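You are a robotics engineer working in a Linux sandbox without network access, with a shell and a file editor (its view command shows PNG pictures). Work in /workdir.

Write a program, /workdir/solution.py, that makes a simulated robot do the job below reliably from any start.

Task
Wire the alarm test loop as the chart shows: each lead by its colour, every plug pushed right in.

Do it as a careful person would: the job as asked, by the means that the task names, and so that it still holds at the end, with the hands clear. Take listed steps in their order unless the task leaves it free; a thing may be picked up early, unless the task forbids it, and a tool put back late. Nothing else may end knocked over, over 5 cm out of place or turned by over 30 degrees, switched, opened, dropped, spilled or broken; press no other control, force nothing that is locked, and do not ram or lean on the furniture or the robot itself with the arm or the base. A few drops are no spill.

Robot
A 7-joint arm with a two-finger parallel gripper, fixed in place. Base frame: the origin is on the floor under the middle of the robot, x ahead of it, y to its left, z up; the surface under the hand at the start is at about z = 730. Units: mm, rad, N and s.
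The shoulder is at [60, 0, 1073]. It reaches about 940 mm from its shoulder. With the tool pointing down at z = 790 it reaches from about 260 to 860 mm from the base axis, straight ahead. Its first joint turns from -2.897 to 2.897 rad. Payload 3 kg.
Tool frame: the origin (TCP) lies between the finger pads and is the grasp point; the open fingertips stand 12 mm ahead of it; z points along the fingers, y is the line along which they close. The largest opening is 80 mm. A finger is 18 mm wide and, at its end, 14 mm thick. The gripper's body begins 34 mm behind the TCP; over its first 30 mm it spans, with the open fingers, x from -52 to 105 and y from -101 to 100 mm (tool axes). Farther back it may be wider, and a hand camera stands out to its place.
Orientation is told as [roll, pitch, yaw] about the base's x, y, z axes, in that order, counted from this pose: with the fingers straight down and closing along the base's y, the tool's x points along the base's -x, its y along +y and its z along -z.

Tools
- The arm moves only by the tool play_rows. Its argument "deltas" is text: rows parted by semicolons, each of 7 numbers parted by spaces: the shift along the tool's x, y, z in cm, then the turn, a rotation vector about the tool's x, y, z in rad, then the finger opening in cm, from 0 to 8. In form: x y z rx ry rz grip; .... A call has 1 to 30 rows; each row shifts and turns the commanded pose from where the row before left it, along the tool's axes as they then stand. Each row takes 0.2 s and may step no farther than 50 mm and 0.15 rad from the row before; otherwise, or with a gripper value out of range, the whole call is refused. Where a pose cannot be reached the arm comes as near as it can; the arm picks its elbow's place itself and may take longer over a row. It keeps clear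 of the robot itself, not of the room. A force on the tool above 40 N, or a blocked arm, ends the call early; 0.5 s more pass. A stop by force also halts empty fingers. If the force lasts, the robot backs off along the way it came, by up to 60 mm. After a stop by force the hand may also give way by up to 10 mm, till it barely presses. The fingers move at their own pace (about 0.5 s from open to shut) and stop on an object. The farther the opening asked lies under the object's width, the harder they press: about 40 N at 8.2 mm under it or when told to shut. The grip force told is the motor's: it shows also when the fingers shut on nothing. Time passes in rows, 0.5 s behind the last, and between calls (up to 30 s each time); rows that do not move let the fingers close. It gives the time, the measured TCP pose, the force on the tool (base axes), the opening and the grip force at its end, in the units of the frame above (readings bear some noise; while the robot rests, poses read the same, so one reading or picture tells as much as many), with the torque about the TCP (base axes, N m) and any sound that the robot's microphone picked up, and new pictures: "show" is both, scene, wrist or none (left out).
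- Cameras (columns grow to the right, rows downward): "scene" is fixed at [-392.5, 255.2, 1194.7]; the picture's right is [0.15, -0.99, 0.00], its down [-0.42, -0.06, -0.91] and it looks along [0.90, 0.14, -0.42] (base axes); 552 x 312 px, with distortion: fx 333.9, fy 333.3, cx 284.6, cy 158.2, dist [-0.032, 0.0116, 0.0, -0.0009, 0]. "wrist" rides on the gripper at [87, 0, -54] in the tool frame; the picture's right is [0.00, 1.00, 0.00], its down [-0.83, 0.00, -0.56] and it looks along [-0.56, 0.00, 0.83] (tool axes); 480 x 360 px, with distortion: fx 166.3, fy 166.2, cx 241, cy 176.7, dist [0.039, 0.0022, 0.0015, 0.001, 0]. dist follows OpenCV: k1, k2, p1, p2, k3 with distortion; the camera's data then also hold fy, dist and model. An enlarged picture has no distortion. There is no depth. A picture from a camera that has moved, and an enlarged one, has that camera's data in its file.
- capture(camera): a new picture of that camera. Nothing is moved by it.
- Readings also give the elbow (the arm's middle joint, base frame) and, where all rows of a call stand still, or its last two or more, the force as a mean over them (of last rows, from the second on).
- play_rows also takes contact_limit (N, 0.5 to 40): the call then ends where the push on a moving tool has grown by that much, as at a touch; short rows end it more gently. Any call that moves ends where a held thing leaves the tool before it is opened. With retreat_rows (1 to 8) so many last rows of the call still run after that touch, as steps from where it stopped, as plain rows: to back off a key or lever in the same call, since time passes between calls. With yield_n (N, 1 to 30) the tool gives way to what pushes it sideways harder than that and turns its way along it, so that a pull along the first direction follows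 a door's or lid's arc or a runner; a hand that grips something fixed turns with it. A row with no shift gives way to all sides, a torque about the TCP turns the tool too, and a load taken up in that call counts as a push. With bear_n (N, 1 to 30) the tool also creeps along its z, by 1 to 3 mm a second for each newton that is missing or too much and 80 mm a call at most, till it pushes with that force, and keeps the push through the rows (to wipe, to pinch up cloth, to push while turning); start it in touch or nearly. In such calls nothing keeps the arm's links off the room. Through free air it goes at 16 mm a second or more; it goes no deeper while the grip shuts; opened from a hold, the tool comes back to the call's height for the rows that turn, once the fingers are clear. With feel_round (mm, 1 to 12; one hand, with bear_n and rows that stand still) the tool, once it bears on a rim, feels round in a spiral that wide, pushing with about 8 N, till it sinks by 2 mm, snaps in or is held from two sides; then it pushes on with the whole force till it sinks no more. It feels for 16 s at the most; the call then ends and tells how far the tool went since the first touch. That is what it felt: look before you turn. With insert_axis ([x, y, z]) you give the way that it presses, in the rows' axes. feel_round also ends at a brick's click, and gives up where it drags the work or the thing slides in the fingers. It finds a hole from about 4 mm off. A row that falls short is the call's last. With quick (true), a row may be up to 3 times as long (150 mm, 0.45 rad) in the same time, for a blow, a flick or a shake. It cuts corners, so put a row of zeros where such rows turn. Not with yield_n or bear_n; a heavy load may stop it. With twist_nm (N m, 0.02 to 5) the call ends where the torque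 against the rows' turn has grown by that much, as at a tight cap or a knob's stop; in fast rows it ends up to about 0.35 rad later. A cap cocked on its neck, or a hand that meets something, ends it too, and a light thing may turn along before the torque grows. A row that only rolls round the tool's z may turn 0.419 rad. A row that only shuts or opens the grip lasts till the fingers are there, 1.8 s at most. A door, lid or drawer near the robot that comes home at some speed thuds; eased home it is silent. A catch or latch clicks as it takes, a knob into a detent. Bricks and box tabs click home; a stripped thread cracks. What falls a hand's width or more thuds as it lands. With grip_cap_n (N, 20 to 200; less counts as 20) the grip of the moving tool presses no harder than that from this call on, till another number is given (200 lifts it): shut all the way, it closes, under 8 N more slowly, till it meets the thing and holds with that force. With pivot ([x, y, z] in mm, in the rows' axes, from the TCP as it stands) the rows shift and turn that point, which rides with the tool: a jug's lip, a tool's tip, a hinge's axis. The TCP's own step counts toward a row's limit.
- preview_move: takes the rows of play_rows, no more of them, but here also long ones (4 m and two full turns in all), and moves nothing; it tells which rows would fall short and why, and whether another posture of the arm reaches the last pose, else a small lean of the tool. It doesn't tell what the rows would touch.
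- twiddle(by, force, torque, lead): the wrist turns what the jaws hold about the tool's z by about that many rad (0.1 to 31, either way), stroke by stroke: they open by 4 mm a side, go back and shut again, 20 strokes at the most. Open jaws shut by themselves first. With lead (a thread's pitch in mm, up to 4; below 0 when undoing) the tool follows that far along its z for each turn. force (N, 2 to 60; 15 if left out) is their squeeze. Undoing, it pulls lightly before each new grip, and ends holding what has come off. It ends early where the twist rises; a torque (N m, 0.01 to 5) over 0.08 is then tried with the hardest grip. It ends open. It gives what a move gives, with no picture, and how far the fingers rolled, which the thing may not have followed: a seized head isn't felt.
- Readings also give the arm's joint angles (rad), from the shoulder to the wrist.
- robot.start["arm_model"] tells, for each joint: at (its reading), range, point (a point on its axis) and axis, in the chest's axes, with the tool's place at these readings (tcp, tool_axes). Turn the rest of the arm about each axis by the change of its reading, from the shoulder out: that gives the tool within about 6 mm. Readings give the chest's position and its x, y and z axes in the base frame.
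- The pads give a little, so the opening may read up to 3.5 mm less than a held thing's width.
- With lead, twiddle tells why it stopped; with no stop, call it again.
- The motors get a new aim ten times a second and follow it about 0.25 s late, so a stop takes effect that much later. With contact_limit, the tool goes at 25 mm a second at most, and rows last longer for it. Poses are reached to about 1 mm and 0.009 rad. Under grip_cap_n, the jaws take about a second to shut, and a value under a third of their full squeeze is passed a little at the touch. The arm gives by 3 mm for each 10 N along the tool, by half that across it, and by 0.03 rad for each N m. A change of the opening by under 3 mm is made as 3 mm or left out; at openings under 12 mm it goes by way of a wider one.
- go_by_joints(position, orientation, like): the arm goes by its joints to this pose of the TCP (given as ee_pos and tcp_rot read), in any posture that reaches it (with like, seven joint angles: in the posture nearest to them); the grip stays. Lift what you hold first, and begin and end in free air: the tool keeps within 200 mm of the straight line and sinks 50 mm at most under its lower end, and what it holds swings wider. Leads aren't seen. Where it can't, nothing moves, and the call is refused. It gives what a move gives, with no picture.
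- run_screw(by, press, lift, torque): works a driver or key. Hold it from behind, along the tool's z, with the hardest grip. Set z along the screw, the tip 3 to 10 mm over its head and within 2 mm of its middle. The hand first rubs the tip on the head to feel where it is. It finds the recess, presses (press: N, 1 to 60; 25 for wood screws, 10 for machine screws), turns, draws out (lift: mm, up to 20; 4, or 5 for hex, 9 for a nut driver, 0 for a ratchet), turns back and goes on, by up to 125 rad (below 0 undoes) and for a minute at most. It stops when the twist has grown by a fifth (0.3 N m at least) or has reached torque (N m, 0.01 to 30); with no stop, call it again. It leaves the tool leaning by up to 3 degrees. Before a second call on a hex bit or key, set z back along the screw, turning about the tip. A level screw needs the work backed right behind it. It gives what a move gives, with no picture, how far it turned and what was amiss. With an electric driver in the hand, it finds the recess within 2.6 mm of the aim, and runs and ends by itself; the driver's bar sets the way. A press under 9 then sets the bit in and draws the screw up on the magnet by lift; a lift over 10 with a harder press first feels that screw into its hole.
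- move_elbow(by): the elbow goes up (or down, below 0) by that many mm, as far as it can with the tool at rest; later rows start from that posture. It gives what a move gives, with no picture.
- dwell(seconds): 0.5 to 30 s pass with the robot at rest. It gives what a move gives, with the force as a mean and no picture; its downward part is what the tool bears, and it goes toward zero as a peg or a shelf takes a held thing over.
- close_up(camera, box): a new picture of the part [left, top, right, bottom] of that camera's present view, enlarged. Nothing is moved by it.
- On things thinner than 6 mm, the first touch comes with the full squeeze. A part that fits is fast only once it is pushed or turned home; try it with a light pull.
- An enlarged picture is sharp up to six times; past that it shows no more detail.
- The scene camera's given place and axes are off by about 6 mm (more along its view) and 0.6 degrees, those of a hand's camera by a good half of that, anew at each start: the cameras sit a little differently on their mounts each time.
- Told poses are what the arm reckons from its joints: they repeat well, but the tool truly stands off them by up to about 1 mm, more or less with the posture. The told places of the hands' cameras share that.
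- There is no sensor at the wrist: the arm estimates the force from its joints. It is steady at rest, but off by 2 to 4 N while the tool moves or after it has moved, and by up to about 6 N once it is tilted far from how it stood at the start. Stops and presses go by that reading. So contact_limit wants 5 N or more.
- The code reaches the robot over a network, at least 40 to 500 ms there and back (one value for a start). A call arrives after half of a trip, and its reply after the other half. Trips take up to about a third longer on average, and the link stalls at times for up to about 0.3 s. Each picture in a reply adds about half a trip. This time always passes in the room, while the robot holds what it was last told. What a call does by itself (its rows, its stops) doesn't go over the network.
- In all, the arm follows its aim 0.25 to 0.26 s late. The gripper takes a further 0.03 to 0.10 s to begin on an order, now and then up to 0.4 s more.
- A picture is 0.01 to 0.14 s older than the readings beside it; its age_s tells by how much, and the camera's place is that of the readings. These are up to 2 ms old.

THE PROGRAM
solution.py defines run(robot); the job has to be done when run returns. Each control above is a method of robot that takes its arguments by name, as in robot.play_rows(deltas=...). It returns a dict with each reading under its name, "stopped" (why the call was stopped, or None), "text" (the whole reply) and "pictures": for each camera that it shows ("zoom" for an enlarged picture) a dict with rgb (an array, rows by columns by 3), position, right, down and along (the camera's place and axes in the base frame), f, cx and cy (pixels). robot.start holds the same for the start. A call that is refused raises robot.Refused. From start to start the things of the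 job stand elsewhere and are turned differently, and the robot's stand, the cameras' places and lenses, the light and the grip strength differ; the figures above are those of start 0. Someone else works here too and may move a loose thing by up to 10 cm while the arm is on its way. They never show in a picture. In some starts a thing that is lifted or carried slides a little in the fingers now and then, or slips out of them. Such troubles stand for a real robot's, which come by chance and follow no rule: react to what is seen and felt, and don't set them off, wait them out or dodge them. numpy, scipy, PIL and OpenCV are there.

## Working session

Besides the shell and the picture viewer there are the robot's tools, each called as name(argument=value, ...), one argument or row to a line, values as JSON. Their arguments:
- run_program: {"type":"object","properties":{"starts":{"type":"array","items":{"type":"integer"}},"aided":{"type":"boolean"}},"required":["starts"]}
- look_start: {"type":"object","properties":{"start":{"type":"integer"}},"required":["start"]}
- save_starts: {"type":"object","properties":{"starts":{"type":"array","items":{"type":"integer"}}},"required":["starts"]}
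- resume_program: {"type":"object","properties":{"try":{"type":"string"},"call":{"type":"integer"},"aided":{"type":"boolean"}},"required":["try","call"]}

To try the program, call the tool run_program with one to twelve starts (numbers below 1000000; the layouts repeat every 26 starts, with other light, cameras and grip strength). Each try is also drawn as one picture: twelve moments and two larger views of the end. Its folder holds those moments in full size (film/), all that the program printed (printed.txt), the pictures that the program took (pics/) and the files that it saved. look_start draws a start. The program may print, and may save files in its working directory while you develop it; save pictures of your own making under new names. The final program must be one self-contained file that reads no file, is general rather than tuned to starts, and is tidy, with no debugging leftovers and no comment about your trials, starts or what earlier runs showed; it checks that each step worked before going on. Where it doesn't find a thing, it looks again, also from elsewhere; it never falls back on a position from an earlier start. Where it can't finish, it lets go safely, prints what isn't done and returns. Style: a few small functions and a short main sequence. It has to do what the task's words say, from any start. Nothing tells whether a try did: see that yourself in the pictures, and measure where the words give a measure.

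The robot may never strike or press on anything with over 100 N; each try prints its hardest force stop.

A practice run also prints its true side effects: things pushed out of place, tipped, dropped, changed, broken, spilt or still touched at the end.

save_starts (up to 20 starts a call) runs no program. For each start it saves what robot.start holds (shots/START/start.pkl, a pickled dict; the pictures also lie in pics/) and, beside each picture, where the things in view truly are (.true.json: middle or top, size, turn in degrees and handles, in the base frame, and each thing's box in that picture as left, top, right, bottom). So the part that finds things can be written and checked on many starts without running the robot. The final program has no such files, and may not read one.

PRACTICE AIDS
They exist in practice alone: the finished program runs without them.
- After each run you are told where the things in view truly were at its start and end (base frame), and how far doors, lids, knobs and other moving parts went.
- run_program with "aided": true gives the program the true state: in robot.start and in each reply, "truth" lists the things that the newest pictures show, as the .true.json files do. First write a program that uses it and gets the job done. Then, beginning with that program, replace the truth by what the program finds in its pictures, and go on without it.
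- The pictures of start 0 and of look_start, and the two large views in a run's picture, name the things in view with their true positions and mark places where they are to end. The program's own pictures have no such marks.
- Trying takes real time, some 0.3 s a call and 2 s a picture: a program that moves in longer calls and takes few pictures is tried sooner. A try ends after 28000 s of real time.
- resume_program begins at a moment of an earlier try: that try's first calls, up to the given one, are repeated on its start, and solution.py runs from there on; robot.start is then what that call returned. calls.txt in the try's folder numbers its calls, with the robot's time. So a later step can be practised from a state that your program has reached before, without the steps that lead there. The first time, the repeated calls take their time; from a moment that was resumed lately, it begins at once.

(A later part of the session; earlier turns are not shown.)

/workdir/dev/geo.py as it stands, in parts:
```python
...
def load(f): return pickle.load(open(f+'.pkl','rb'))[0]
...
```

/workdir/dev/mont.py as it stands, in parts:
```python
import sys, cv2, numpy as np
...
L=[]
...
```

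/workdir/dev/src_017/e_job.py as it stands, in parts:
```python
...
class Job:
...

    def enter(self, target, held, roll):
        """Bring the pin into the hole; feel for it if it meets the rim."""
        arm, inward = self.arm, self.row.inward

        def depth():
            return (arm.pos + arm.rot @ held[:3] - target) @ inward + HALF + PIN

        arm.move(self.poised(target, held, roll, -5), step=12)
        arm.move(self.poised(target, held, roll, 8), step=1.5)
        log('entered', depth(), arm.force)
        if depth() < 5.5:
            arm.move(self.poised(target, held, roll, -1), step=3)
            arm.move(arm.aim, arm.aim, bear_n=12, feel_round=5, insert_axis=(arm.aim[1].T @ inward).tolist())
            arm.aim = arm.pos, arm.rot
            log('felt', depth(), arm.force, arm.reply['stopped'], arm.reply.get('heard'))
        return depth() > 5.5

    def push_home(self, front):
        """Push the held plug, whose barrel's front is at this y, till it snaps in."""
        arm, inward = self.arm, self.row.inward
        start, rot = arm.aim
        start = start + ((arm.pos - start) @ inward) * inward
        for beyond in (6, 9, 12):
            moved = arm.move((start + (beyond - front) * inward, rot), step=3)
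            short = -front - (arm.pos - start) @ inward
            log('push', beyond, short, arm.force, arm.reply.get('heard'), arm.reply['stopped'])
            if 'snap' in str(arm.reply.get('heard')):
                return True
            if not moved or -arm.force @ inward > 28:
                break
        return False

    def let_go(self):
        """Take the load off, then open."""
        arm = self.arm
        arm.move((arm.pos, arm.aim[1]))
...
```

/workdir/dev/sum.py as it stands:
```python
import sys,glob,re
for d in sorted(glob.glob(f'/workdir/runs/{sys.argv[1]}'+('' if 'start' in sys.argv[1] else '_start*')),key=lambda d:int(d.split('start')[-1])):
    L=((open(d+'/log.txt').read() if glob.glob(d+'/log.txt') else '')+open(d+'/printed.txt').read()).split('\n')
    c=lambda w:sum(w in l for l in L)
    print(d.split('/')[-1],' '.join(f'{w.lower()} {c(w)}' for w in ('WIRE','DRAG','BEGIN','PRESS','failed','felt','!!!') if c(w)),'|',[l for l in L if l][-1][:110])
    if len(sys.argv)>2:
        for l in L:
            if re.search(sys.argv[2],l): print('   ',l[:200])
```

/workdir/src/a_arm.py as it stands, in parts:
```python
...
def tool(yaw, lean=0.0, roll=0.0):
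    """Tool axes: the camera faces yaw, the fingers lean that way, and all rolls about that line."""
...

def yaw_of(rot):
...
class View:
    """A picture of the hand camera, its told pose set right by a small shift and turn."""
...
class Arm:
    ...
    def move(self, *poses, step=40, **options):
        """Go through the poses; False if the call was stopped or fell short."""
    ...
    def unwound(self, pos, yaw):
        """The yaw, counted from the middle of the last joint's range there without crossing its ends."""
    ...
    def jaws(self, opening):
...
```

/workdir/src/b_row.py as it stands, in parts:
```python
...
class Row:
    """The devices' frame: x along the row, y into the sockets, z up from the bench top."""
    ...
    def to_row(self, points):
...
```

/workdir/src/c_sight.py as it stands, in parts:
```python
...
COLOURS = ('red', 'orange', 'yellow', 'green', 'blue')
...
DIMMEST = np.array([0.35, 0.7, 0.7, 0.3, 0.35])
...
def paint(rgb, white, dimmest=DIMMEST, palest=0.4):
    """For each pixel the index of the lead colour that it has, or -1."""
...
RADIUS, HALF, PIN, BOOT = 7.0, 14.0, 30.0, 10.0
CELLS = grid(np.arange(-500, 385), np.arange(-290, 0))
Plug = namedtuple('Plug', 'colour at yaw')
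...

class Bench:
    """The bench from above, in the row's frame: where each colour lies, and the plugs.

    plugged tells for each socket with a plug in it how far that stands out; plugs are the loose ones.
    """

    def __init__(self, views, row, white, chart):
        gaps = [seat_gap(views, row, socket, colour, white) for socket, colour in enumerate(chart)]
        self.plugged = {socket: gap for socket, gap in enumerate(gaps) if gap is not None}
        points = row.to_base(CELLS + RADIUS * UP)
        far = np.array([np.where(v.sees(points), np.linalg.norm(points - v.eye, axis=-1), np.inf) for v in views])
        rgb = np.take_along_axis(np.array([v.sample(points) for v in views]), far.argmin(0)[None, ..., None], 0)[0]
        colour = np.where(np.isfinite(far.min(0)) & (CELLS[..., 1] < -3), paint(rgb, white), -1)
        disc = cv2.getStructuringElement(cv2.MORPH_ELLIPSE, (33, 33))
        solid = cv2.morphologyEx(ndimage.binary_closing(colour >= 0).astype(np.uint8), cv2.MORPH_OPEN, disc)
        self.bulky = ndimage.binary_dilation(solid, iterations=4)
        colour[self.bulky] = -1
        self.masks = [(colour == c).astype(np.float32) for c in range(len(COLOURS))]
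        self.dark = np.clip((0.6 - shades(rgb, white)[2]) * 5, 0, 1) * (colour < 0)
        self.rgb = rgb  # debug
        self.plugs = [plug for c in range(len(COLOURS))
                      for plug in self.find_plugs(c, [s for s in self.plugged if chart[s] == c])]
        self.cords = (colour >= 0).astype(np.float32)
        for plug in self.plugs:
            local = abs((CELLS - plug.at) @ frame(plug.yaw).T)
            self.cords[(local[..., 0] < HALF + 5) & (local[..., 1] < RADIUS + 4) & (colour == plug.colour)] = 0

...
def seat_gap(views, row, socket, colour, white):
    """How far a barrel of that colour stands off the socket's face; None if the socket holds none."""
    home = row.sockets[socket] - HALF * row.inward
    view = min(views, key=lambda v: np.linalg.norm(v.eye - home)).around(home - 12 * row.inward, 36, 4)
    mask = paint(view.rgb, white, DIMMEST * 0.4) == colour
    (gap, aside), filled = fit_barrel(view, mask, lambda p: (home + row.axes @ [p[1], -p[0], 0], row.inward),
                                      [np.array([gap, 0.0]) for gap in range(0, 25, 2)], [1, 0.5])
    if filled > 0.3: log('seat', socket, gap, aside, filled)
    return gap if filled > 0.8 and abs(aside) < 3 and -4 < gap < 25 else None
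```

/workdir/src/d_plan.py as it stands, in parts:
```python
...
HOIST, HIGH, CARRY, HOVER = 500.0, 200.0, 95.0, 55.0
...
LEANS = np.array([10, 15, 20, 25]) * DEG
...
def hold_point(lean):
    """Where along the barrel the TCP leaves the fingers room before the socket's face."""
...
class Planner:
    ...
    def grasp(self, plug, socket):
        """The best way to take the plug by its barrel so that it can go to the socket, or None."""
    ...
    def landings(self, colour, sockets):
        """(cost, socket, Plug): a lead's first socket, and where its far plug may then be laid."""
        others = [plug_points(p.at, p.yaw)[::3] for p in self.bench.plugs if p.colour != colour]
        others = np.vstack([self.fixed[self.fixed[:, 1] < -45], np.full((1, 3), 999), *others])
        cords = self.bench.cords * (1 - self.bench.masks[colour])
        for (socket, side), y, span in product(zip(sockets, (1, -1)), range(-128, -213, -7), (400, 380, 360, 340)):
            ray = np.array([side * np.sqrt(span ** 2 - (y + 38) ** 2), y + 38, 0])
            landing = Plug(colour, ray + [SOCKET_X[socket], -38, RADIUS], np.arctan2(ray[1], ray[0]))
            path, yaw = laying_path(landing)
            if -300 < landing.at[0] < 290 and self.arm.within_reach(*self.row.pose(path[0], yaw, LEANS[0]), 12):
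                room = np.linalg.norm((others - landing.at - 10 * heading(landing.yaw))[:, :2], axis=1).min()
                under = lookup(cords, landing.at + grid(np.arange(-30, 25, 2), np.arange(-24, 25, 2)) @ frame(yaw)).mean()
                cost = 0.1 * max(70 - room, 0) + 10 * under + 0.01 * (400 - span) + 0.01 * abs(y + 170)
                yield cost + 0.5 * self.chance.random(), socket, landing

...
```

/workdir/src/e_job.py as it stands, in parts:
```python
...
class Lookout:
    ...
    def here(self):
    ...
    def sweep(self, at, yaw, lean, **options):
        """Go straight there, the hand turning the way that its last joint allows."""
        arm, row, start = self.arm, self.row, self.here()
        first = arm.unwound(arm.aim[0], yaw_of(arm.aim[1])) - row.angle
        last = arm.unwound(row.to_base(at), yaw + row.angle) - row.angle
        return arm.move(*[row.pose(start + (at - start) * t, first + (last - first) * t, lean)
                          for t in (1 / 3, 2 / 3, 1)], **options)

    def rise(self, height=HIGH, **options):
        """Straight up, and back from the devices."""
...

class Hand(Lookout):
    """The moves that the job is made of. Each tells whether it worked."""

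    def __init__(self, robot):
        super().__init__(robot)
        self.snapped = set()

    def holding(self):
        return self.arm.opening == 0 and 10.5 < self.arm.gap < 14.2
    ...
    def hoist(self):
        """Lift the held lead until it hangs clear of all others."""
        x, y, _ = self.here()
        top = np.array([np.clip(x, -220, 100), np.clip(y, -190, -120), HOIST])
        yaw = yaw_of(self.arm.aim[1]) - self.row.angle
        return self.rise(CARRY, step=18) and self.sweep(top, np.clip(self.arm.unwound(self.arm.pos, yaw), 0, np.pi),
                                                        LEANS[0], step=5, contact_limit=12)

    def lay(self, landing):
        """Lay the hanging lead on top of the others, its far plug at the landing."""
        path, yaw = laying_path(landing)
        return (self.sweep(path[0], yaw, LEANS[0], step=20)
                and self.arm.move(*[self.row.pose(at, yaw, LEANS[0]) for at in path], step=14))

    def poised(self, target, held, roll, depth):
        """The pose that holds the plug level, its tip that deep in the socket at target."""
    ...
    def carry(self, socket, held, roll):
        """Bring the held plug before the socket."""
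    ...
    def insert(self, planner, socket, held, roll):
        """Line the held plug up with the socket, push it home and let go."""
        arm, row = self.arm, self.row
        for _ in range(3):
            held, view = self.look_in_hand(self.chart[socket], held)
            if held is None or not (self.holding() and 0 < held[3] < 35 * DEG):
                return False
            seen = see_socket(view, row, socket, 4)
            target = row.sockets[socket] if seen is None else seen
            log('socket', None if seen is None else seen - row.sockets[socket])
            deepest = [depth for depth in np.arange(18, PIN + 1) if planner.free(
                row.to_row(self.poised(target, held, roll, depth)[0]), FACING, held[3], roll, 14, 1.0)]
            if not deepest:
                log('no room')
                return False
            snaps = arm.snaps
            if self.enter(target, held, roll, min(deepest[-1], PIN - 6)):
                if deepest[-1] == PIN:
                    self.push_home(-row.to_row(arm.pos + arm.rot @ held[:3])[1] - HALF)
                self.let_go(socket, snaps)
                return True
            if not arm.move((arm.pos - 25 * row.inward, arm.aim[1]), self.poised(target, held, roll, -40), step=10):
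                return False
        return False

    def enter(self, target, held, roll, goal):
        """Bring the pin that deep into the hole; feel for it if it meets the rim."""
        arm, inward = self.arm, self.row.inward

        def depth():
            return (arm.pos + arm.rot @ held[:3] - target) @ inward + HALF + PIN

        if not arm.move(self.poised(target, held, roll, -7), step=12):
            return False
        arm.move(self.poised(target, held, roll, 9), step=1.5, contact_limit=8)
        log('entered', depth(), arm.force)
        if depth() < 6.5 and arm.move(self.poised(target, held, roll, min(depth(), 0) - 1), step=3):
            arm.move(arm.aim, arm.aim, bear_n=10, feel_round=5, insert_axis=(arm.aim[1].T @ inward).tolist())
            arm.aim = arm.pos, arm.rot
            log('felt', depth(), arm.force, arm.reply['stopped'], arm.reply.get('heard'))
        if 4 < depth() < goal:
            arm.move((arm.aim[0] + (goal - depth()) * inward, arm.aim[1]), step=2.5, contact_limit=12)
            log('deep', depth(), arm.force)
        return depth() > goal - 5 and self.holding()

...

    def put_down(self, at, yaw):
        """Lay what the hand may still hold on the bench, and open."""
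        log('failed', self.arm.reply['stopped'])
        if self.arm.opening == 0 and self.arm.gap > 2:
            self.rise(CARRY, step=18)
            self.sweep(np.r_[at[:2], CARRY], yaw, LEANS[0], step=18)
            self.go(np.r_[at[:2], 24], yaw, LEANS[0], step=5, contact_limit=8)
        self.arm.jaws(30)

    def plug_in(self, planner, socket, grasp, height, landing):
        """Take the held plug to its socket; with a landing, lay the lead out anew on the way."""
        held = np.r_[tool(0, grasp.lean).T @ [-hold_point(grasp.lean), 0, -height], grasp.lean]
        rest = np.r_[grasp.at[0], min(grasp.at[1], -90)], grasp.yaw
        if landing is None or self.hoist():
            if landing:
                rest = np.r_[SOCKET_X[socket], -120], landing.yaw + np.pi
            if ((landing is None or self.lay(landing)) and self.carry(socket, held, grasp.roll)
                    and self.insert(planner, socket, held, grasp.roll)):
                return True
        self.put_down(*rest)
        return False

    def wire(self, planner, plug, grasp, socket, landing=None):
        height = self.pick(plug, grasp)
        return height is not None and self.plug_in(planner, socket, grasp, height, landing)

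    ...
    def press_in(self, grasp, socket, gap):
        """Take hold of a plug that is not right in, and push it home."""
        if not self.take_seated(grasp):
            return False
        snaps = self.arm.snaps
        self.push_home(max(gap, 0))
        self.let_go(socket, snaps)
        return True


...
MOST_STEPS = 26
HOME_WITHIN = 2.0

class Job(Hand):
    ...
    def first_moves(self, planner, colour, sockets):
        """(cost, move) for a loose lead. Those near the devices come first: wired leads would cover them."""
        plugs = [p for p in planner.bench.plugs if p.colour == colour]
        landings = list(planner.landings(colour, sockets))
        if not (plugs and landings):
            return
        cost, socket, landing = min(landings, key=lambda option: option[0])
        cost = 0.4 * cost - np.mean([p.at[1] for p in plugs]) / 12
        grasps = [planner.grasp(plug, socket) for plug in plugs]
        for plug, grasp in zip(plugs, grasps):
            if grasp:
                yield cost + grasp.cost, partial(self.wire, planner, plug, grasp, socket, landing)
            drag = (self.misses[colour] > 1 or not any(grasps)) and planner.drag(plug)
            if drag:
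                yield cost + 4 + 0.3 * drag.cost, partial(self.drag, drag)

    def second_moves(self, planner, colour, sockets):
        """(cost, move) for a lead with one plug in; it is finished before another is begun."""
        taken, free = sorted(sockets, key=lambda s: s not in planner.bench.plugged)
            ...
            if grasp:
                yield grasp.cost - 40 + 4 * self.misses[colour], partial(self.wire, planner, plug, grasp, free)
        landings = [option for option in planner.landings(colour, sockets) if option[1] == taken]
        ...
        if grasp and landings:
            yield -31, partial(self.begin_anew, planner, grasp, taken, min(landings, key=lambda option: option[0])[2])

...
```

```bash
cd /workdir && python3 dev/mont.py dev/m.png 3 0.62 runs/019_start3/b0*.png runs/019_start3/b1[0-4].png runs/019_start4/b*.png; python3 dev/sum.py 019 '#|!!!|failed|gaps|no room' | cut -c1-150 | head -60; tail -14 runs/019_start4/log.txt
```

```text
019_start3 wire 12 drag 1 begin 1 failed 1 felt 2 !!! 14 | Not done: the yellow plug for socket 3 from the left is not right in.
    33 #0 WIRE red [120.8 -118.4] -7.84 c1.4 z15 [-7.8 10.0 0.0] 26 0 red [91.2 -142.0] -15.07
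    104 #1 WIRE red [78.0 -154.8] -3.98 c2.7 z18 [-4.0 10.0 0.0] 26 5
    130 !!! {'stopped': "stopped in row 7: the force on the tool changed by as much as was asked; the commanded pose now lies on the row's line, as fa
    147 #2 DRAG [165.1 -75.9 14.6] [90.0 6.0] [-21.0 -50.8 0.0]
    169 #3 WIRE orange [179.2 -149.8] -46.75 c3.5 z16 [-46.7 20.0 -18.0] 26 9 orange [-71.6 -198.0] -156.42
    225 !!! {'stopped': "stopped in row 7: the force on the tool changed by as much as was asked; the commanded pose now lies on the row's line, as fa
    240 #4 WIRE orange [-54.9 -219.2] -170.32 c1.9 z15 [-170.3 10.0 0.0] 21 4
    268 !!! {'stopped': "stopped in row 7: the force on the tool changed by as much as was asked; the commanded pose now lies on the row's line, as fa
    283 #5 WIRE blue [-248.0 -186.0] -180.00 c1.8 z16 [-180.0 15.0 0.0] 26 8 blue [-100.8 -212.0] -152.75
    340 !!! {'stopped': "stopped in row 5: the force on the tool changed by as much as was asked; the commanded pose now lies on the row's line, as fa
    349 !!! {'stopped': "stopped in row 7: the force on the tool changed by as much as was asked; the commanded pose now lies on the row's line, as fa
    366 #6 WIRE blue [-104.1 -241.4] -171.31 c1.4 z15 [-171.3 10.0 0.0] 26 7
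    394 !!! {'stopped': "stopped in row 7: the force on the tool changed by as much as was asked; the commanded pose now lies on the row's line, as fa
    404 !!! {'stopped': "stopped in row 7: the force on the tool changed by as much as was asked; the commanded pose now lies on the row's line, as fa
    427 #7 WIRE green [274.7 -203.0] 17.39 c1.4 z15 [17.4 10.0 0.0] 26 6 green [-214.9 -205.0] -152.36
    481 !!! {'stopped': "stopped in row 11: the force on the tool changed by as much as was asked; the commanded pose now lies on the row's line, as f
    486 !!! {'stopped': 'stopped in row 2: it sank and bears again, or is held from two sides; '} [564.1 491.3 769.4] [-0.7 -5.6 1.6]
    503 #8 WIRE green [-246.5 -218.8] -163.98 c1.4 z15 [-164.0 10.0 0.0] 26 3
    530 !!! {'stopped': "stopped in row 7: the force on the tool changed by as much as was asked; the commanded pose now lies on the row's line, as fa
    546 #9 WIRE yellow [149.2 -238.4] -16.25 c1.4 z15 [-16.3 10.0 0.0] 26 1 yellow [126.5 -205.0] -24.68
    612 !!! {'stopped': 'stopped in row 2: it sank and bears again, or is held from two sides; '} [223.4 493.4 769.4] [-0.8 -7.9 0.1]
    630 #10 BEGIN_ANEW c0.0 z39 [90.0 10.0 0.0] 24 1 yellow [123.2 -212.0] -25.79
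    646 !!! {'heard': 'pop'} [223.9 445.9 769.2] [0.0 -0.1 1.2]
    683 no room
    683 failed None
    694 !!! {'heard': 'thud, thud'} [222.5 401.0 925.7] [-0.4 -1.6 -0.3]
    697 !!! {'heard': 'thud'} [185.6 425.3 930.0] [-1.0 -1.3 0.5]
    710 #11 WIRE yellow [-436.6 -132.7] 110.32 c9.5 z18 [146.3 10.0 0.0] 40 1 yellow [123.2 -212.0] -25.79
    749 #12 WIRE yellow [-425.0 -165.1] -69.40 c3.8 z18 [-69.4 10.0 0.0] 26 1 yellow [104.3 -205.0] -26.07
    795 #13 WIRE yellow [-410.2 -134.0] -24.19 c9.0 z18 [-0.2 10.0 0.0] 40 1 yellow [113.8 -184.0] -22.59
    854 #14 END
    854 gaps [-0.4 99.0 99.0 -0.6 -1.2 -0.9 -0.7 -1.9 -2.4 -2.0]
019_start4 wire 10 drag 1 felt 4 !!! 8 | 642 gaps [-0.8 -1.4 -1.2 -1.1 -1.7 -1.1 -1.1 -2.0 -2.4 -1.7]
    29 #0 DRAG [-201.0 -50.3 14.6] [90.0 6.0] [26.8 -64.7 0.0]
    49 #1 WIRE red [174.3 -108.5] 2.67 c1.4 z15 [2.7 10.0 0.0] 26 0 red [94.7 -128.0] -13.00
    105 !!! {'stopped': "stopped in row 6: the force on the tool changed by as much as was asked; the commanded pose now lies on the row's line, as fa
    118 #2 WIRE red [82.2 -124.1] 9.60 c1.9 z15 [9.6 10.0 0.0] 21 5
    144 !!! {'stopped': "stopped in row 7: the force on the tool changed by as much as was asked; the commanded pose now lies on the row's line, as fa
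    161 !!! {'stopped': 'stopped in row 2: it sank and bears again, or is held from two sides; '} [489.8 489.4 769.4] [-2.5 -7.2 -1.2]
    178 #3 WIRE green [292.0 -152.0] 0.00 c1.4 z15 [0.0 10.0 0.0] 26 6 green [-282.2 -142.0] -164.93
    241 !!! {'stopped': 'stopped in row 2: it sank and bears again, or is held from two sides; '} [564.8 488.8 769.1] [-0.1 -5.1 -0.5]
    257 #4 WIRE green [-262.1 -169.5] 170.90 c1.4 z15 [170.9 10.0 0.0] 26 3
    297 #5 WIRE yellow [319.2 -234.4] -2.55 c1.4 z15 [-2.6 10.0 0.0] 26 1 yellow [100.6 -163.0] -20.32
    358 !!! {'stopped': 'stopped in row 2: it sank and bears again, or is held from two sides; '} [223.6 490.3 768.5] [-1.0 -4.9 0.1]
    374 #6 WIRE yellow [127.2 -142.5] -3.63 c1.4 z15 [-3.6 10.0 0.0] 26 2
    416 #7 WIRE orange [-155.9 -193.6] -116.27 c5.1 z19 [-116.3 20.0 -18.0] 26 9 orange [-74.6 -191.0] -157.51
    470 !!! {'stopped': "stopped in row 9: the force on the tool changed by as much as was asked; the commanded pose now lies on the row's line, as fa
    476 !!! {'stopped': 'stopped in row 2: it sank and bears again, or is held from two sides; '} [751.2 488.0 773.1] [1.2 -4.1 0.9]
    492 #8 WIRE orange [-84.4 -172.3] -162.06 c2.5 z18 [-162.1 10.0 0.0] 26 4
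    531 #9 WIRE blue [-236.8 -241.3] -174.10 c1.8 z16 [-174.1 15.0 0.0] 26 8 blue [-104.3 -205.0] -153.93
    586 !!! {'stopped': "stopped in row 6: the force on the tool changed by as much as was asked; the commanded pose now lies on the row's line, as fa
    601 #10 WIRE blue [-111.5 -235.4] -168.74 c1.4 z15 [-168.7 10.0 0.0] 26 7
    642 #11 END
    642 gaps [-0.8 -1.4 -1.2 -1.1 -1.7 -1.1 -1.1 -2.0 -2.4 -1.7]
631 push 8 -2.32 [-4.8 -11.8 -0.6] None None
632 push 10 -2.42 [-6.8 -18.6 0.9] None None
642 seat 0 -0.81 0.02 0.98
642 seat 1 -1.42 -0.14 0.99
642 seat 2 -1.18 -0.15 0.99
642 seat 3 -1.14 -0.81 0.95
642 seat 4 -1.71 -0.57 0.99
642 seat 5 -1.15 -0.41 0.98
642 seat 6 -1.07 -0.54 0.94
642 seat 7 -2.02 -0.34 0.99
642 seat 8 -2.41 -0.33 0.99
642 seat 9 -1.66 -0.13 0.99
642 #11 END
642 gaps [-0.8 -1.4 -1.2 -1.1 -1.7 -1.1 -1.1 -2.0 -2.4 -1.7]
```

View /workdir/dev/m.png

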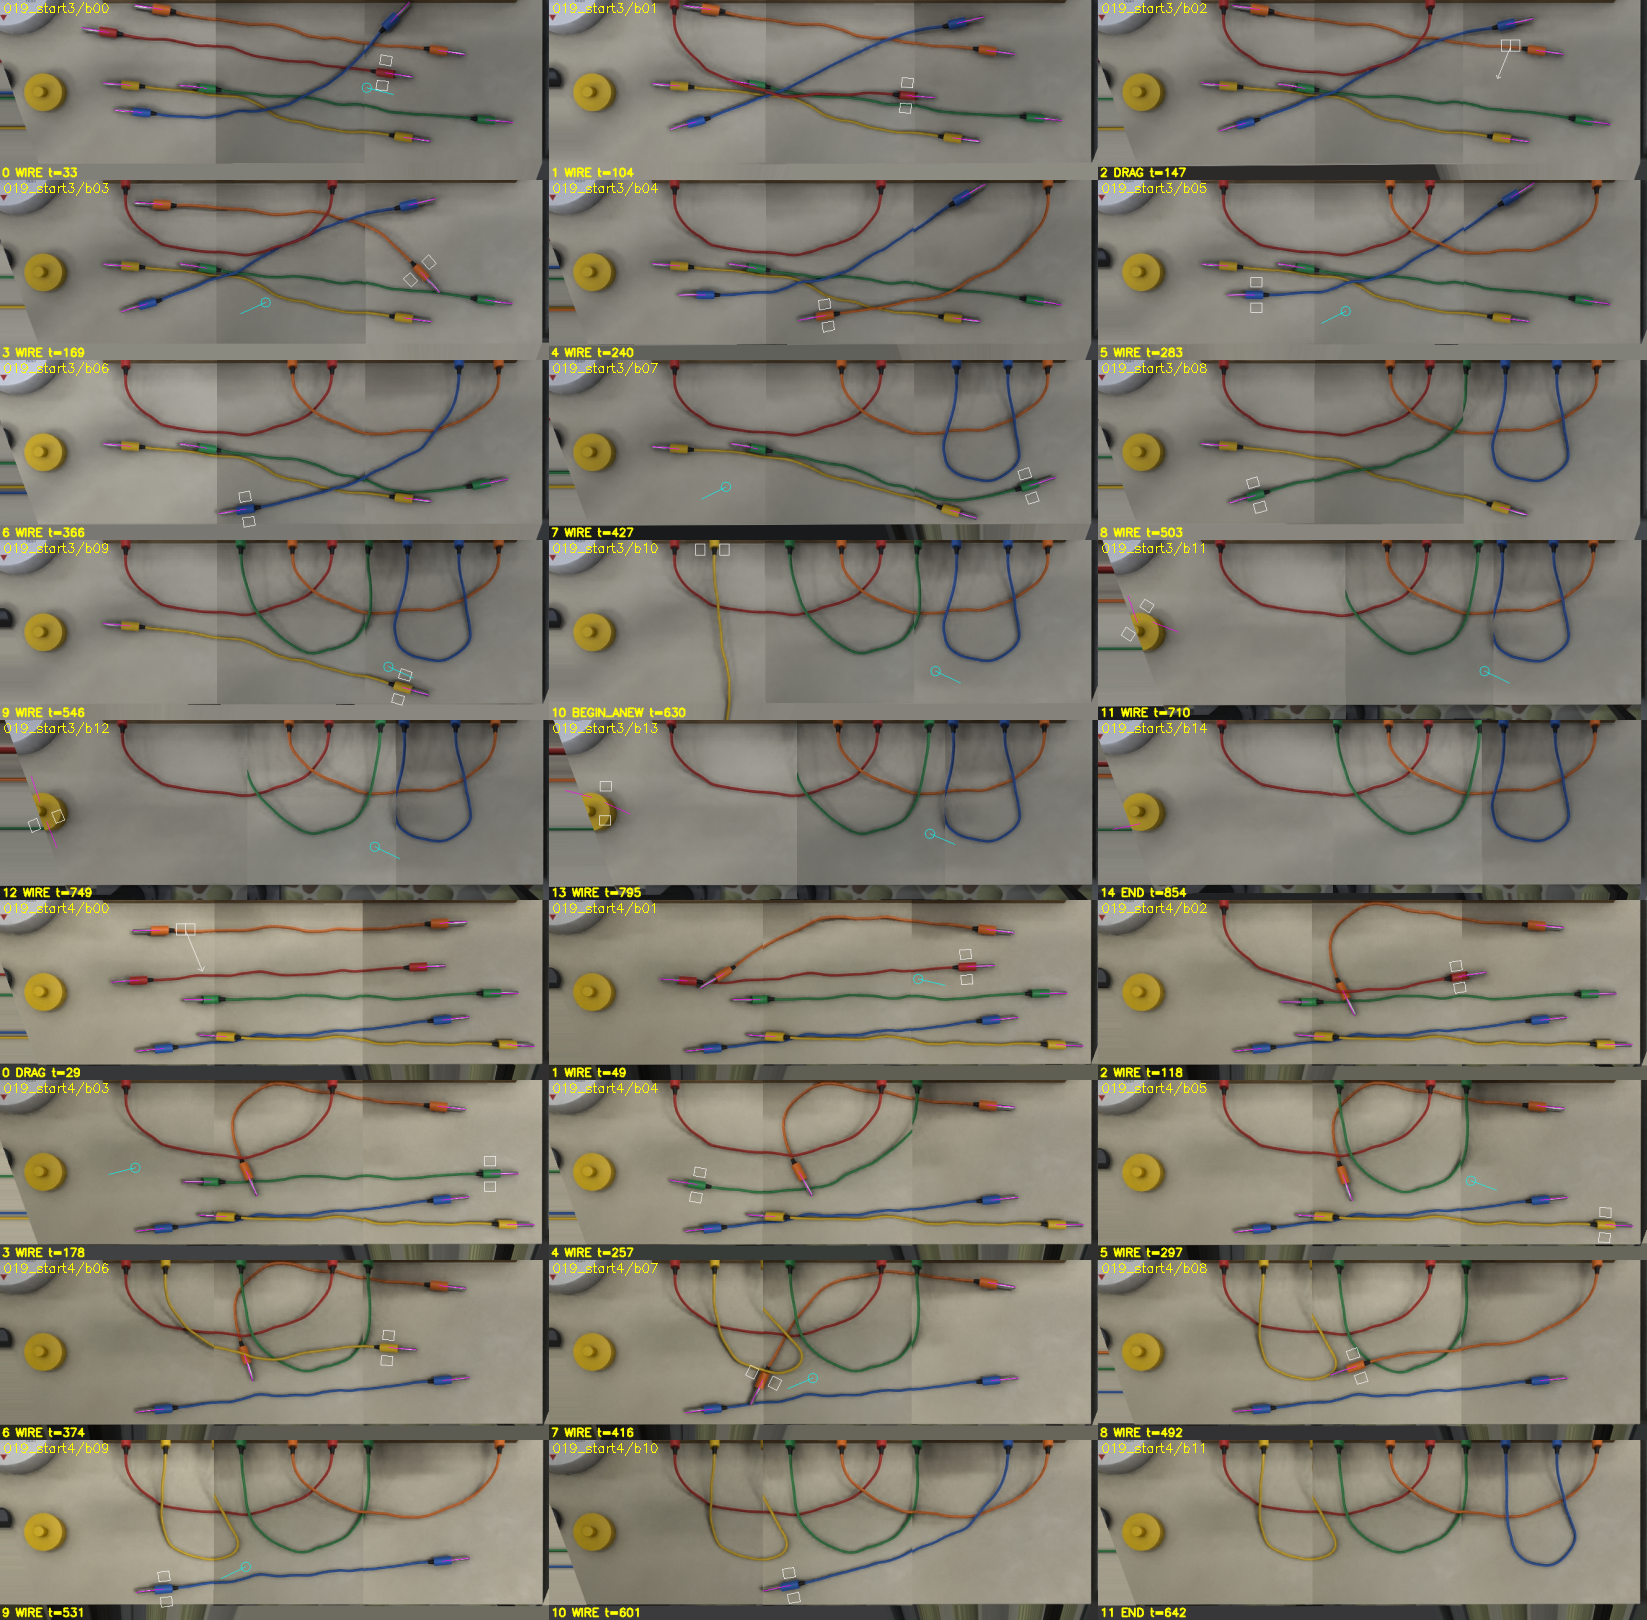

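```bash
cd /workdir && for s in 3 4; do grep -E "in hand|socket|entered|felt|deep|push|pulled|gap " runs/019_start$s/log.txt | sed -E 's/^[0-9]+ //; s/ None None//; s/ None$//; s/stopped in row.*//; s/\[[-0-9.]+ ([-0-9.]+) [-0-9.]+\]( snap)?$/F\1\2/' | tr '\n' '|' | sed 's/|gap /\ngap /g' | cut -c1-330; echo; done
```

```text
gap 12.90|in hand [-2.6 0.4 8.3] 9.01 was [-2.6 0.0 8.3] 10.00 0.97|socket F0.0|entered 12.11 F-5.8|deep 20.28 F-15.5|push 4 -1.08 F-21.2 snap
gap 12.80|in hand [-1.6 0.5 12.6] 8.83 was [-1.8 0.0 12.3] 10.00 0.97|socket F0.0|entered 8.98 F-2.3|deep 19.12 F-0.4|push 4 0.48 F-10.8|push 6 -1.42 F-11.1 snap|push 8 -1.42 F-17.5
gap 12.80|in hand [0.6 0.4 7.8] 21.31 was [-2.4 0.0 9.7] 20.00 0.99|socket F0.0|entered 8.55 F-4.4|deep 19.04 F-5.8|push 4 0.16 F-12.0 snap|push 6 0.16 F-18.5
gap 12.90|in hand [-2.8 0.4 8.8] 9.09 was [-2.5 0.0 8.7] 10.00 0.96|socket F0.0|entered 8.47 F-1.6|deep 19.76 F-1.9|push 4 -0.96 F-10.3 snap|push 6 -1.06 F-15.1
gap 12.90|in hand [-2.4 0.5 9.4] 13.56 was [-2.6 0.0 9.0] 15.00 0.98|socket|entered 7.55 F-3.4|deep 13.33 F-2.2|in hand [-4.8 0.1 10.7] 15.06 was [-2.4 0.5 9.4] 13.56 1.00|socket F0.0|entered 8.32 F-1.8|deep 21.14 F-2.4|push 4 0.56 F-12.8|push 6 -1.24 F-13.9|push 8 -3.84 F-12.1 snap|push 10 -3.84 F-16.8
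gap 12.90|in hand [-1.9 -0.0 8.8] 9.04 was [-2.4 0.0 8.9] 10.00 0.97|socket F0.0|entered 8.75 F-1.6|deep 17.84 F-3.5|in hand [-1.5 0.1 8.7] 10.23 was [-1.9 -0.0 8.8] 9.04 0.97|socket F0.0|entered 8.80 F-1.2|deep 18.98 F-2.2|in hand [-2.3 -0.1 9.3] 11.31 was [-1.5 0.1 8.7] 10.23 0.99|socket F0.0|entered 9.35 F-2.5|deep 19.74 F-11
gap 12.90|in hand [-3.3 0.3 9.4] 8.83 was [-2.4 0.0 8.9] 10.00 0.95|socket F0.0|entered 2.63 F-1.9|felt 20.62 [-0.7 -5.6 1.6] |deep 20.60 F-11.0|push 4 0.10 F-10.6|push 6 -2.40 F-11.4 snap|push 8 -2.60 F-16.0
gap 12.80|in hand [-2.6 -0.0 10.4] 9.23 was [-2.4 0.0 9.3] 10.00 0.92|socket F0.0|entered 8.28 F-1.2|deep 19.64 F-3.3|push 4 0.56 F-13.3|push 6 -2.24 F-12.6 snap|push 8 -2.24 F-16.7
gap 12.80|in hand [-2.4 0.2 10.0] 8.31 was [-2.4 0.0 9.3] 10.00 0.99|socket F0.0|entered 5.40 F-1.8|felt 21.30 [-0.8 -7.9 0.1] |deep 21.29 F-9.4|push 4 0.81 F-15.1|push 6 -1.19 F-15.4|push 8 -3.49 F-13.5 snap|push 10 -3.59 F-20.2
gap 12.90|pulled 12.90 pop|in hand [-3.2 0.3 9.9] 7.00 was [-2.5 0.0 8.5] 10.00 0.98|socket F0.0|

gap 12.80|in hand [-3.2 0.7 8.4] 10.12 was [-2.4 0.0 8.9] 10.00 0.98|socket F0.0|entered 9.74 F-3.3|deep 19.24 F-2.4|push 4 0.06 F-11.3 snap|push 6 -0.04 F-17.5
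gap 12.80|in hand [-6.1 1.1 9.0] 7.47 was [-2.5 0.0 8.8] 10.00 0.99|socket F0.0|entered 7.97 F-0.8|deep 18.48 F5.0|in hand [-5.9 1.1 9.3] 8.42 was [-6.1 1.1 9.0] 7.47 0.99|socket F0.0|entered 5.36 F-2.3|felt 20.31 [-2.5 -7.2 -1.2] |deep 20.39 F-12.2|push 4 -0.09 F-9.3|push 6 -2.19 F-9.8 snap|push 8 -3.29 F-13.0|push 10 -3.39 F-1
gap 12.80|in hand [-7.2 1.2 10.2] 7.70 was [-2.5 0.0 8.8] 10.00 0.90|socket F0.0|entered 4.43 F-1.1|felt 21.23 [-0.1 -5.1 -0.5] |deep 21.21 F-7.6|push 4 -0.71 F-8.4|push 6 -2.51 F-9.4|push 8 -4.31 F-10.8 snap|push 10 -4.31 F-16.0
gap 12.60|in hand [-6.7 0.2 11.1] 8.79 was [-2.4 0.0 9.0] 10.00 0.92|socket F0.0|entered 8.71 F-1.2|deep 21.19 F-8.0|push 4 0.31 F-10.5|push 6 -1.49 F-10.9|push 8 -3.99 F-9.2 snap|push 10 -4.29 F-13.9|push 12 -4.39 F-20.6
gap 12.60|in hand [-5.9 0.9 8.8] 7.46 was [-2.5 0.0 8.8] 10.00 0.98|socket F0.0|entered 5.70 F-1.7|felt 20.34 [-1.0 -4.9 0.1] |deep 20.51 F-10.3|push 4 -0.91 F-9.6 snap|push 6 -2.01 F-12.4|push 8 -2.01 F-18.5
gap 12.60|in hand [-4.2 1.4 8.9] 10.20 was [-2.4 0.0 8.9] 10.00 0.98|socket F0.0|entered 8.92 F-0.5|deep 19.79 F-11.4|push 4 -0.59 F-9.9 snap|push 6 -0.59 F-15.9
gap 12.20|in hand [-5.0 1.1 15.9] 19.17 was [-0.8 0.0 14.0] 20.00 0.99|socket F0.0|entered 3.65 F-1.8|felt 22.22 [1.2 -4.1 0.9] |deep 22.20 F-5.0|push 4 6.10 F-24.2|push 6 -2.00 F-10.8|push 8 -4.00 F-10.7 snap|push 10 -4.10 F-15.8
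gap 12.40|in hand [-4.5 1.2 13.6] 8.19 was [-1.8 0.0 12.4] 10.00 0.98|socket F0.0|entered 8.52 F-0.4|deep 20.25 F-10.0|push 4 0.25 F-11.1|push 6 -1.95 F-11.4 snap|push 8 -2.05 F-16.1
gap 12.60|in hand [-2.6 0.8 8.6] 14.95 was [-2.5 0.0 9.2] 15.00 0.99|socket|entered 10.38 F-3.6|deep 19.95 F-3.4|push 4 -0.55 F-9.9 snap|push 6 -0.65 F-13.7|push 8 -0.75 F-20.3
gap 12.60|in hand [-4.9 1.2 9.4] 10.28 was [-2.5 0.0 8.5] 10.00 0.99|socket F0.0|entered 8.75 F-0.8|deep 20.62 F-7.8|push 4 0.58 F-9.0|push 6 -2.12 F-8.9 snap|push 8 -2.32 F-11.8|push 10 -2.42 F-18.6|
```

```bash
cd /workdir && python3 - <<'E'
p='src/e_job.py'; s=open(p).read()
def rep(a,b):
    global s
    assert a in s, a
    s=s.replace(a,b)
rep('''"""Go straight there, the hand turning''','''"""Ease straight there, the hand turning''')
rep("for t in (1 / 3, 2 / 3, 1)], **options)","for t in np.sin(np.linspace(0, np.pi / 2, 21)[1:]) ** 2], **options)")
rep('''        x, y, _ = self.here()
        top = np.array([np.clip(x, -220, 100), np.clip(y, -190, -120), HOIST])
        yaw = yaw_of(self.arm.aim[1]) - self.row.angle
        return self.rise(CARRY, step=18) and self.sweep(top, np.clip(self.arm.unwound(self.arm.pos, yaw), 0, np.pi),
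                                                        LEANS[0], step=5, contact_limit=12)
''','''        top = np.array([np.clip(self.here()[0], -220, 100), -115, HOIST])
        yaw = 0 if np.cos(yaw_of(self.arm.aim[1]) - self.row.angle) > 0 else np.pi
        return self.rise(CARRY, step=18) and self.sweep(top, yaw, LEANS[0], contact_limit=14)
''')
rep("self.sweep(path[0], yaw, LEANS[0], step=20)","self.sweep(path[0], yaw, LEANS[0])")
rep("FACING, held[3], roll, 14, 1.0)]","FACING, held[3], roll, 20, 1.0)]")
rep("np.arange(18, PIN + 1)","(ENTERED, PIN)")
rep('''            if self.enter(target, held, roll, min(deepest[-1], PIN - 6)):
                if deepest[-1] == PIN:
                    self.push_home(-row.to_row(arm.pos + arm.rot @ held[:3])[1] - HALF)
                self.let_go(socket, snaps)
                return True
''','''            if self.enter(target, held, roll):
                if PIN in deepest:
                    self.push_home(-row.to_row(arm.pos + arm.rot @ held[:3])[1] - HALF, snaps)
                if arm.snaps > snaps:
                    self.fast.add(socket)
                self.let_go()
                return True
''')
a=s.index("    def enter(self"); b=s.index("    def put_down(self")
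s=s[:a]+'''    def enter(self, target, held, roll):
        """Bring the pin well into the hole; feel for it if it meets the rim."""
        arm, inward = self.arm, self.row.inward

        def depth():
            return (arm.pos + arm.rot @ held[:3] - target) @ inward + HALF + PIN

        if not arm.move(self.poised(target, held, roll, -7), step=12):
            return False
        arm.move(self.poised(target, held, roll, ENTERED), step=1.6, contact_limit=16)
        log('entered', depth(), arm.force)
        if depth() < 11 and arm.move(self.poised(target, held, roll, min(depth(), 0) - 1), step=3):
            arm.move(arm.aim, arm.aim, bear_n=10, feel_round=5, insert_axis=(arm.aim[1].T @ inward).tolist())
            arm.aim = arm.pos, arm.rot
            log('felt', depth(), arm.force, arm.reply['stopped'], arm.reply.get('heard'))
        return depth() > 11 and self.holding()

    def push_home(self, gap, snaps):
        """Push the held plug, which stands out by gap, until it has snapped in or will go no deeper."""
        arm, inward = self.arm, self.row.inward
        start, rot = arm.aim
        start = start + ((arm.pos - start) @ inward) * inward
        for beyond in (4, 6, 8, 10, 12, 14):
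            arm.move((start + (gap + beyond) * inward, rot), step=2, contact_limit=24)
            log('push', beyond, gap - (arm.pos - start) @ inward, arm.force, arm.reply.get('heard'), arm.reply['stopped'])
            if arm.reply['stopped'] or -arm.force @ inward > (15 if arm.snaps > snaps else 26):
                return True
        return arm.snaps > snaps

    def let_go(self):
        """Take the load off, then open."""
        self.arm.move((self.arm.pos, self.arm.aim[1]))
        self.arm.jaws(24)

'''+s[b:]
a=s.index("    def plug_in(self"); b=s.index("    def wire(self")
s=s[:a]+'''    def plug_in(self, planner, socket, grasp, height, landing):
        """Take the held plug to its socket; with a landing, lay the lead out anew on the way."""
        held = np.r_[tool(0, grasp.lean).T @ [-hold_point(grasp.lean), 0, -height], grasp.lean]
        if ((landing is None or self.hoist() and self.lay(landing)) and self.carry(socket, held, grasp.roll)
                and self.insert(planner, socket, held, grasp.roll)):
            return True
        if landing and self.holding() and self.hoist() and self.lay(ASIDE):
            self.put_down(ASIDE.at + [410, 0, 0], 0)
        else:
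            self.put_down(np.minimum(grasp.at, [300, -90, 0]), grasp.yaw)
        return False

'''+s[b:]
rep('''        snaps = self.arm.snaps
        self.push_home(max(gap, 0))
        self.let_go(socket, snaps)
        return True
''','''        if self.push_home(max(gap, 0), self.arm.snaps):
            self.fast.add(socket)
        self.let_go()
        return socket in self.fast
''')
s=s.replace("self.snapped","self.fast")
rep("not (s in self.fast or self.presses[s])]","s not in self.fast]")
rep("HOME_WITHIN = 2.0","HOME_WITHIN = 1.5")
rep('''class Hand(Lookout):''','''ENTERED = 18.0
ASIDE = Plug(None, np.array([-230.0, -135.0, RADIUS]), np.pi)


class Hand(Lookout):''')
rep('''        """(cost, move) for a loose lead. Those near the devices come first: wired leads would cover them."""''','''        """(cost, move) for a loose lead. Those near the devices or the bench's edge come first."""''')
rep('''        cost = 0.4 * cost - np.mean([p.at[1] for p in plugs]) / 12
''','''        out = -np.array([p.at[1] for p in plugs])
        cost = 0.4 * cost + min((out.mean() - 100) / 7, (250 - out.max()) / 12)
''')
rep("grasp.cost - 40 + 4","grasp.cost - 60 + 4"); rep("yield -31,","yield -51,")
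open(p,'w').write(s)
p='src/d_plan.py'; s=open(p).read()
rep("range(-128, -213, -7)","range(-122, -166, -6)"); rep("0.01 * abs(y + 170)","0.02 * abs(y + 140)")
open(p,'w').write(s)
p='src/c_sight.py'; s=open(p).read()
rep('''        colour = np.where(np.isfinite(far.min(0)) & (CELLS[..., 1] < -3), paint(rgb, white), -1)
        disc = cv2.getStructuringElement(cv2.MORPH_ELLIPSE, (33, 33))
        solid = cv2.morphologyEx(ndimage.binary_closing(colour >= 0).astype(np.uint8), cv2.MORPH_OPEN, disc)
        self.bulky = ndimage.binary_dilation(solid, iterations=4)
''','''        seen = np.isfinite(far.min(0))
        colour = np.where(seen & (CELLS[..., 1] < -3), paint(rgb, white), -1)
        self.bulky = bulky_things(np.where(seen, paint(rgb, white, DIMMEST * 0.4), -1), seen)
''')
rep('''class Bench:''','''def bulky_things(colour, seen):
    """Where patches of one colour lie that are too wide to be part of a lead."""
    disc, solid = cv2.getStructuringElement(cv2.MORPH_ELLIPSE, (33, 33)), np.zeros(seen.shape, bool)
    for index in range(len(COLOURS)):
        patches = ndimage.binary_closing(colour == index, iterations=2) | ~seen
        solid |= cv2.morphologyEx(patches.astype(np.uint8), cv2.MORPH_OPEN, disc) > 0
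    return ndimage.binary_dilation(solid & (colour >= 0), iterations=4)


class Bench:''')
rep("    if filled > 0.3: log('seat', socket, gap, aside, filled)\n","    if 0.5 < filled < 0.9 or filled > 0.5 and not -3 < gap < 0.5: log('seat', socket, gap, aside, filled)\n")
open(p,'w').write(s)
E
sh dev/build.sh
cat > dev/ld.py <<'E'
import pickle, json, glob, sys
for f in sorted(glob.glob('/workdir/src/[a-y]_*.py')): exec(open(f).read())
def log(*a): pass
def bench_of(path):
    k=pickle.load(open(path,'rb'))
    views=[View(dict(p,rgb=cv2.imdecode(p['rgb'],1)),k['fix']) for p in k['pics']]
    row=Row(*k['row'])
    return Bench(views,row,k['white'],k['chart']),row,views,k
E
cat > dev/x6.py <<'E'
from ld import *
import time
out=[]
for n in ('019_start3/s11','019_start3/s13','019_start3/s00','019_start4/s07'):
    t=time.time(); b,row,v,k=bench_of(f'/workdir/runs/{n}.pkl'); print(n,time.time()-t,[(COLOURS[p.colour],p.at[:2].round()) for p in b.plugs])
    im=b.rgb.copy(); im[b.bulky]=im[b.bulky]//2+[0,100,100]; out.append(im[::-1,:,::-1])
cv2.imwrite('m.png',np.vstack([np.hstack(out[:2]),np.hstack(out[2:])])[::2,::2])
E
cd dev && python3 x6.py
```

```text
019_start3/s11 0.6903274059295654 []
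019_start3/s13 0.6517713069915771 []
019_start3/s00 1.3689815998077393 [('red', array([-326.,  -53.])), ('red', array([ 121., -118.])), ('orange', array([207., -82.])), ('orange', array([-239.,  -16.])), ('yellow', array([ 151., -222.])), ('yellow', array([-290., -138.])), ('green', array([ 284., -194.])), ('green', array([-167., -143.])), ('blue', array([-272., -182.])), ('blue', array([130., -36.]))]
019_start4/s07 1.0184519290924072 [('orange', array([208., -37.])), ('orange', array([-156., -194.])), ('blue', array([-237., -241.])), ('blue', array([ 213., -195.]))]
```

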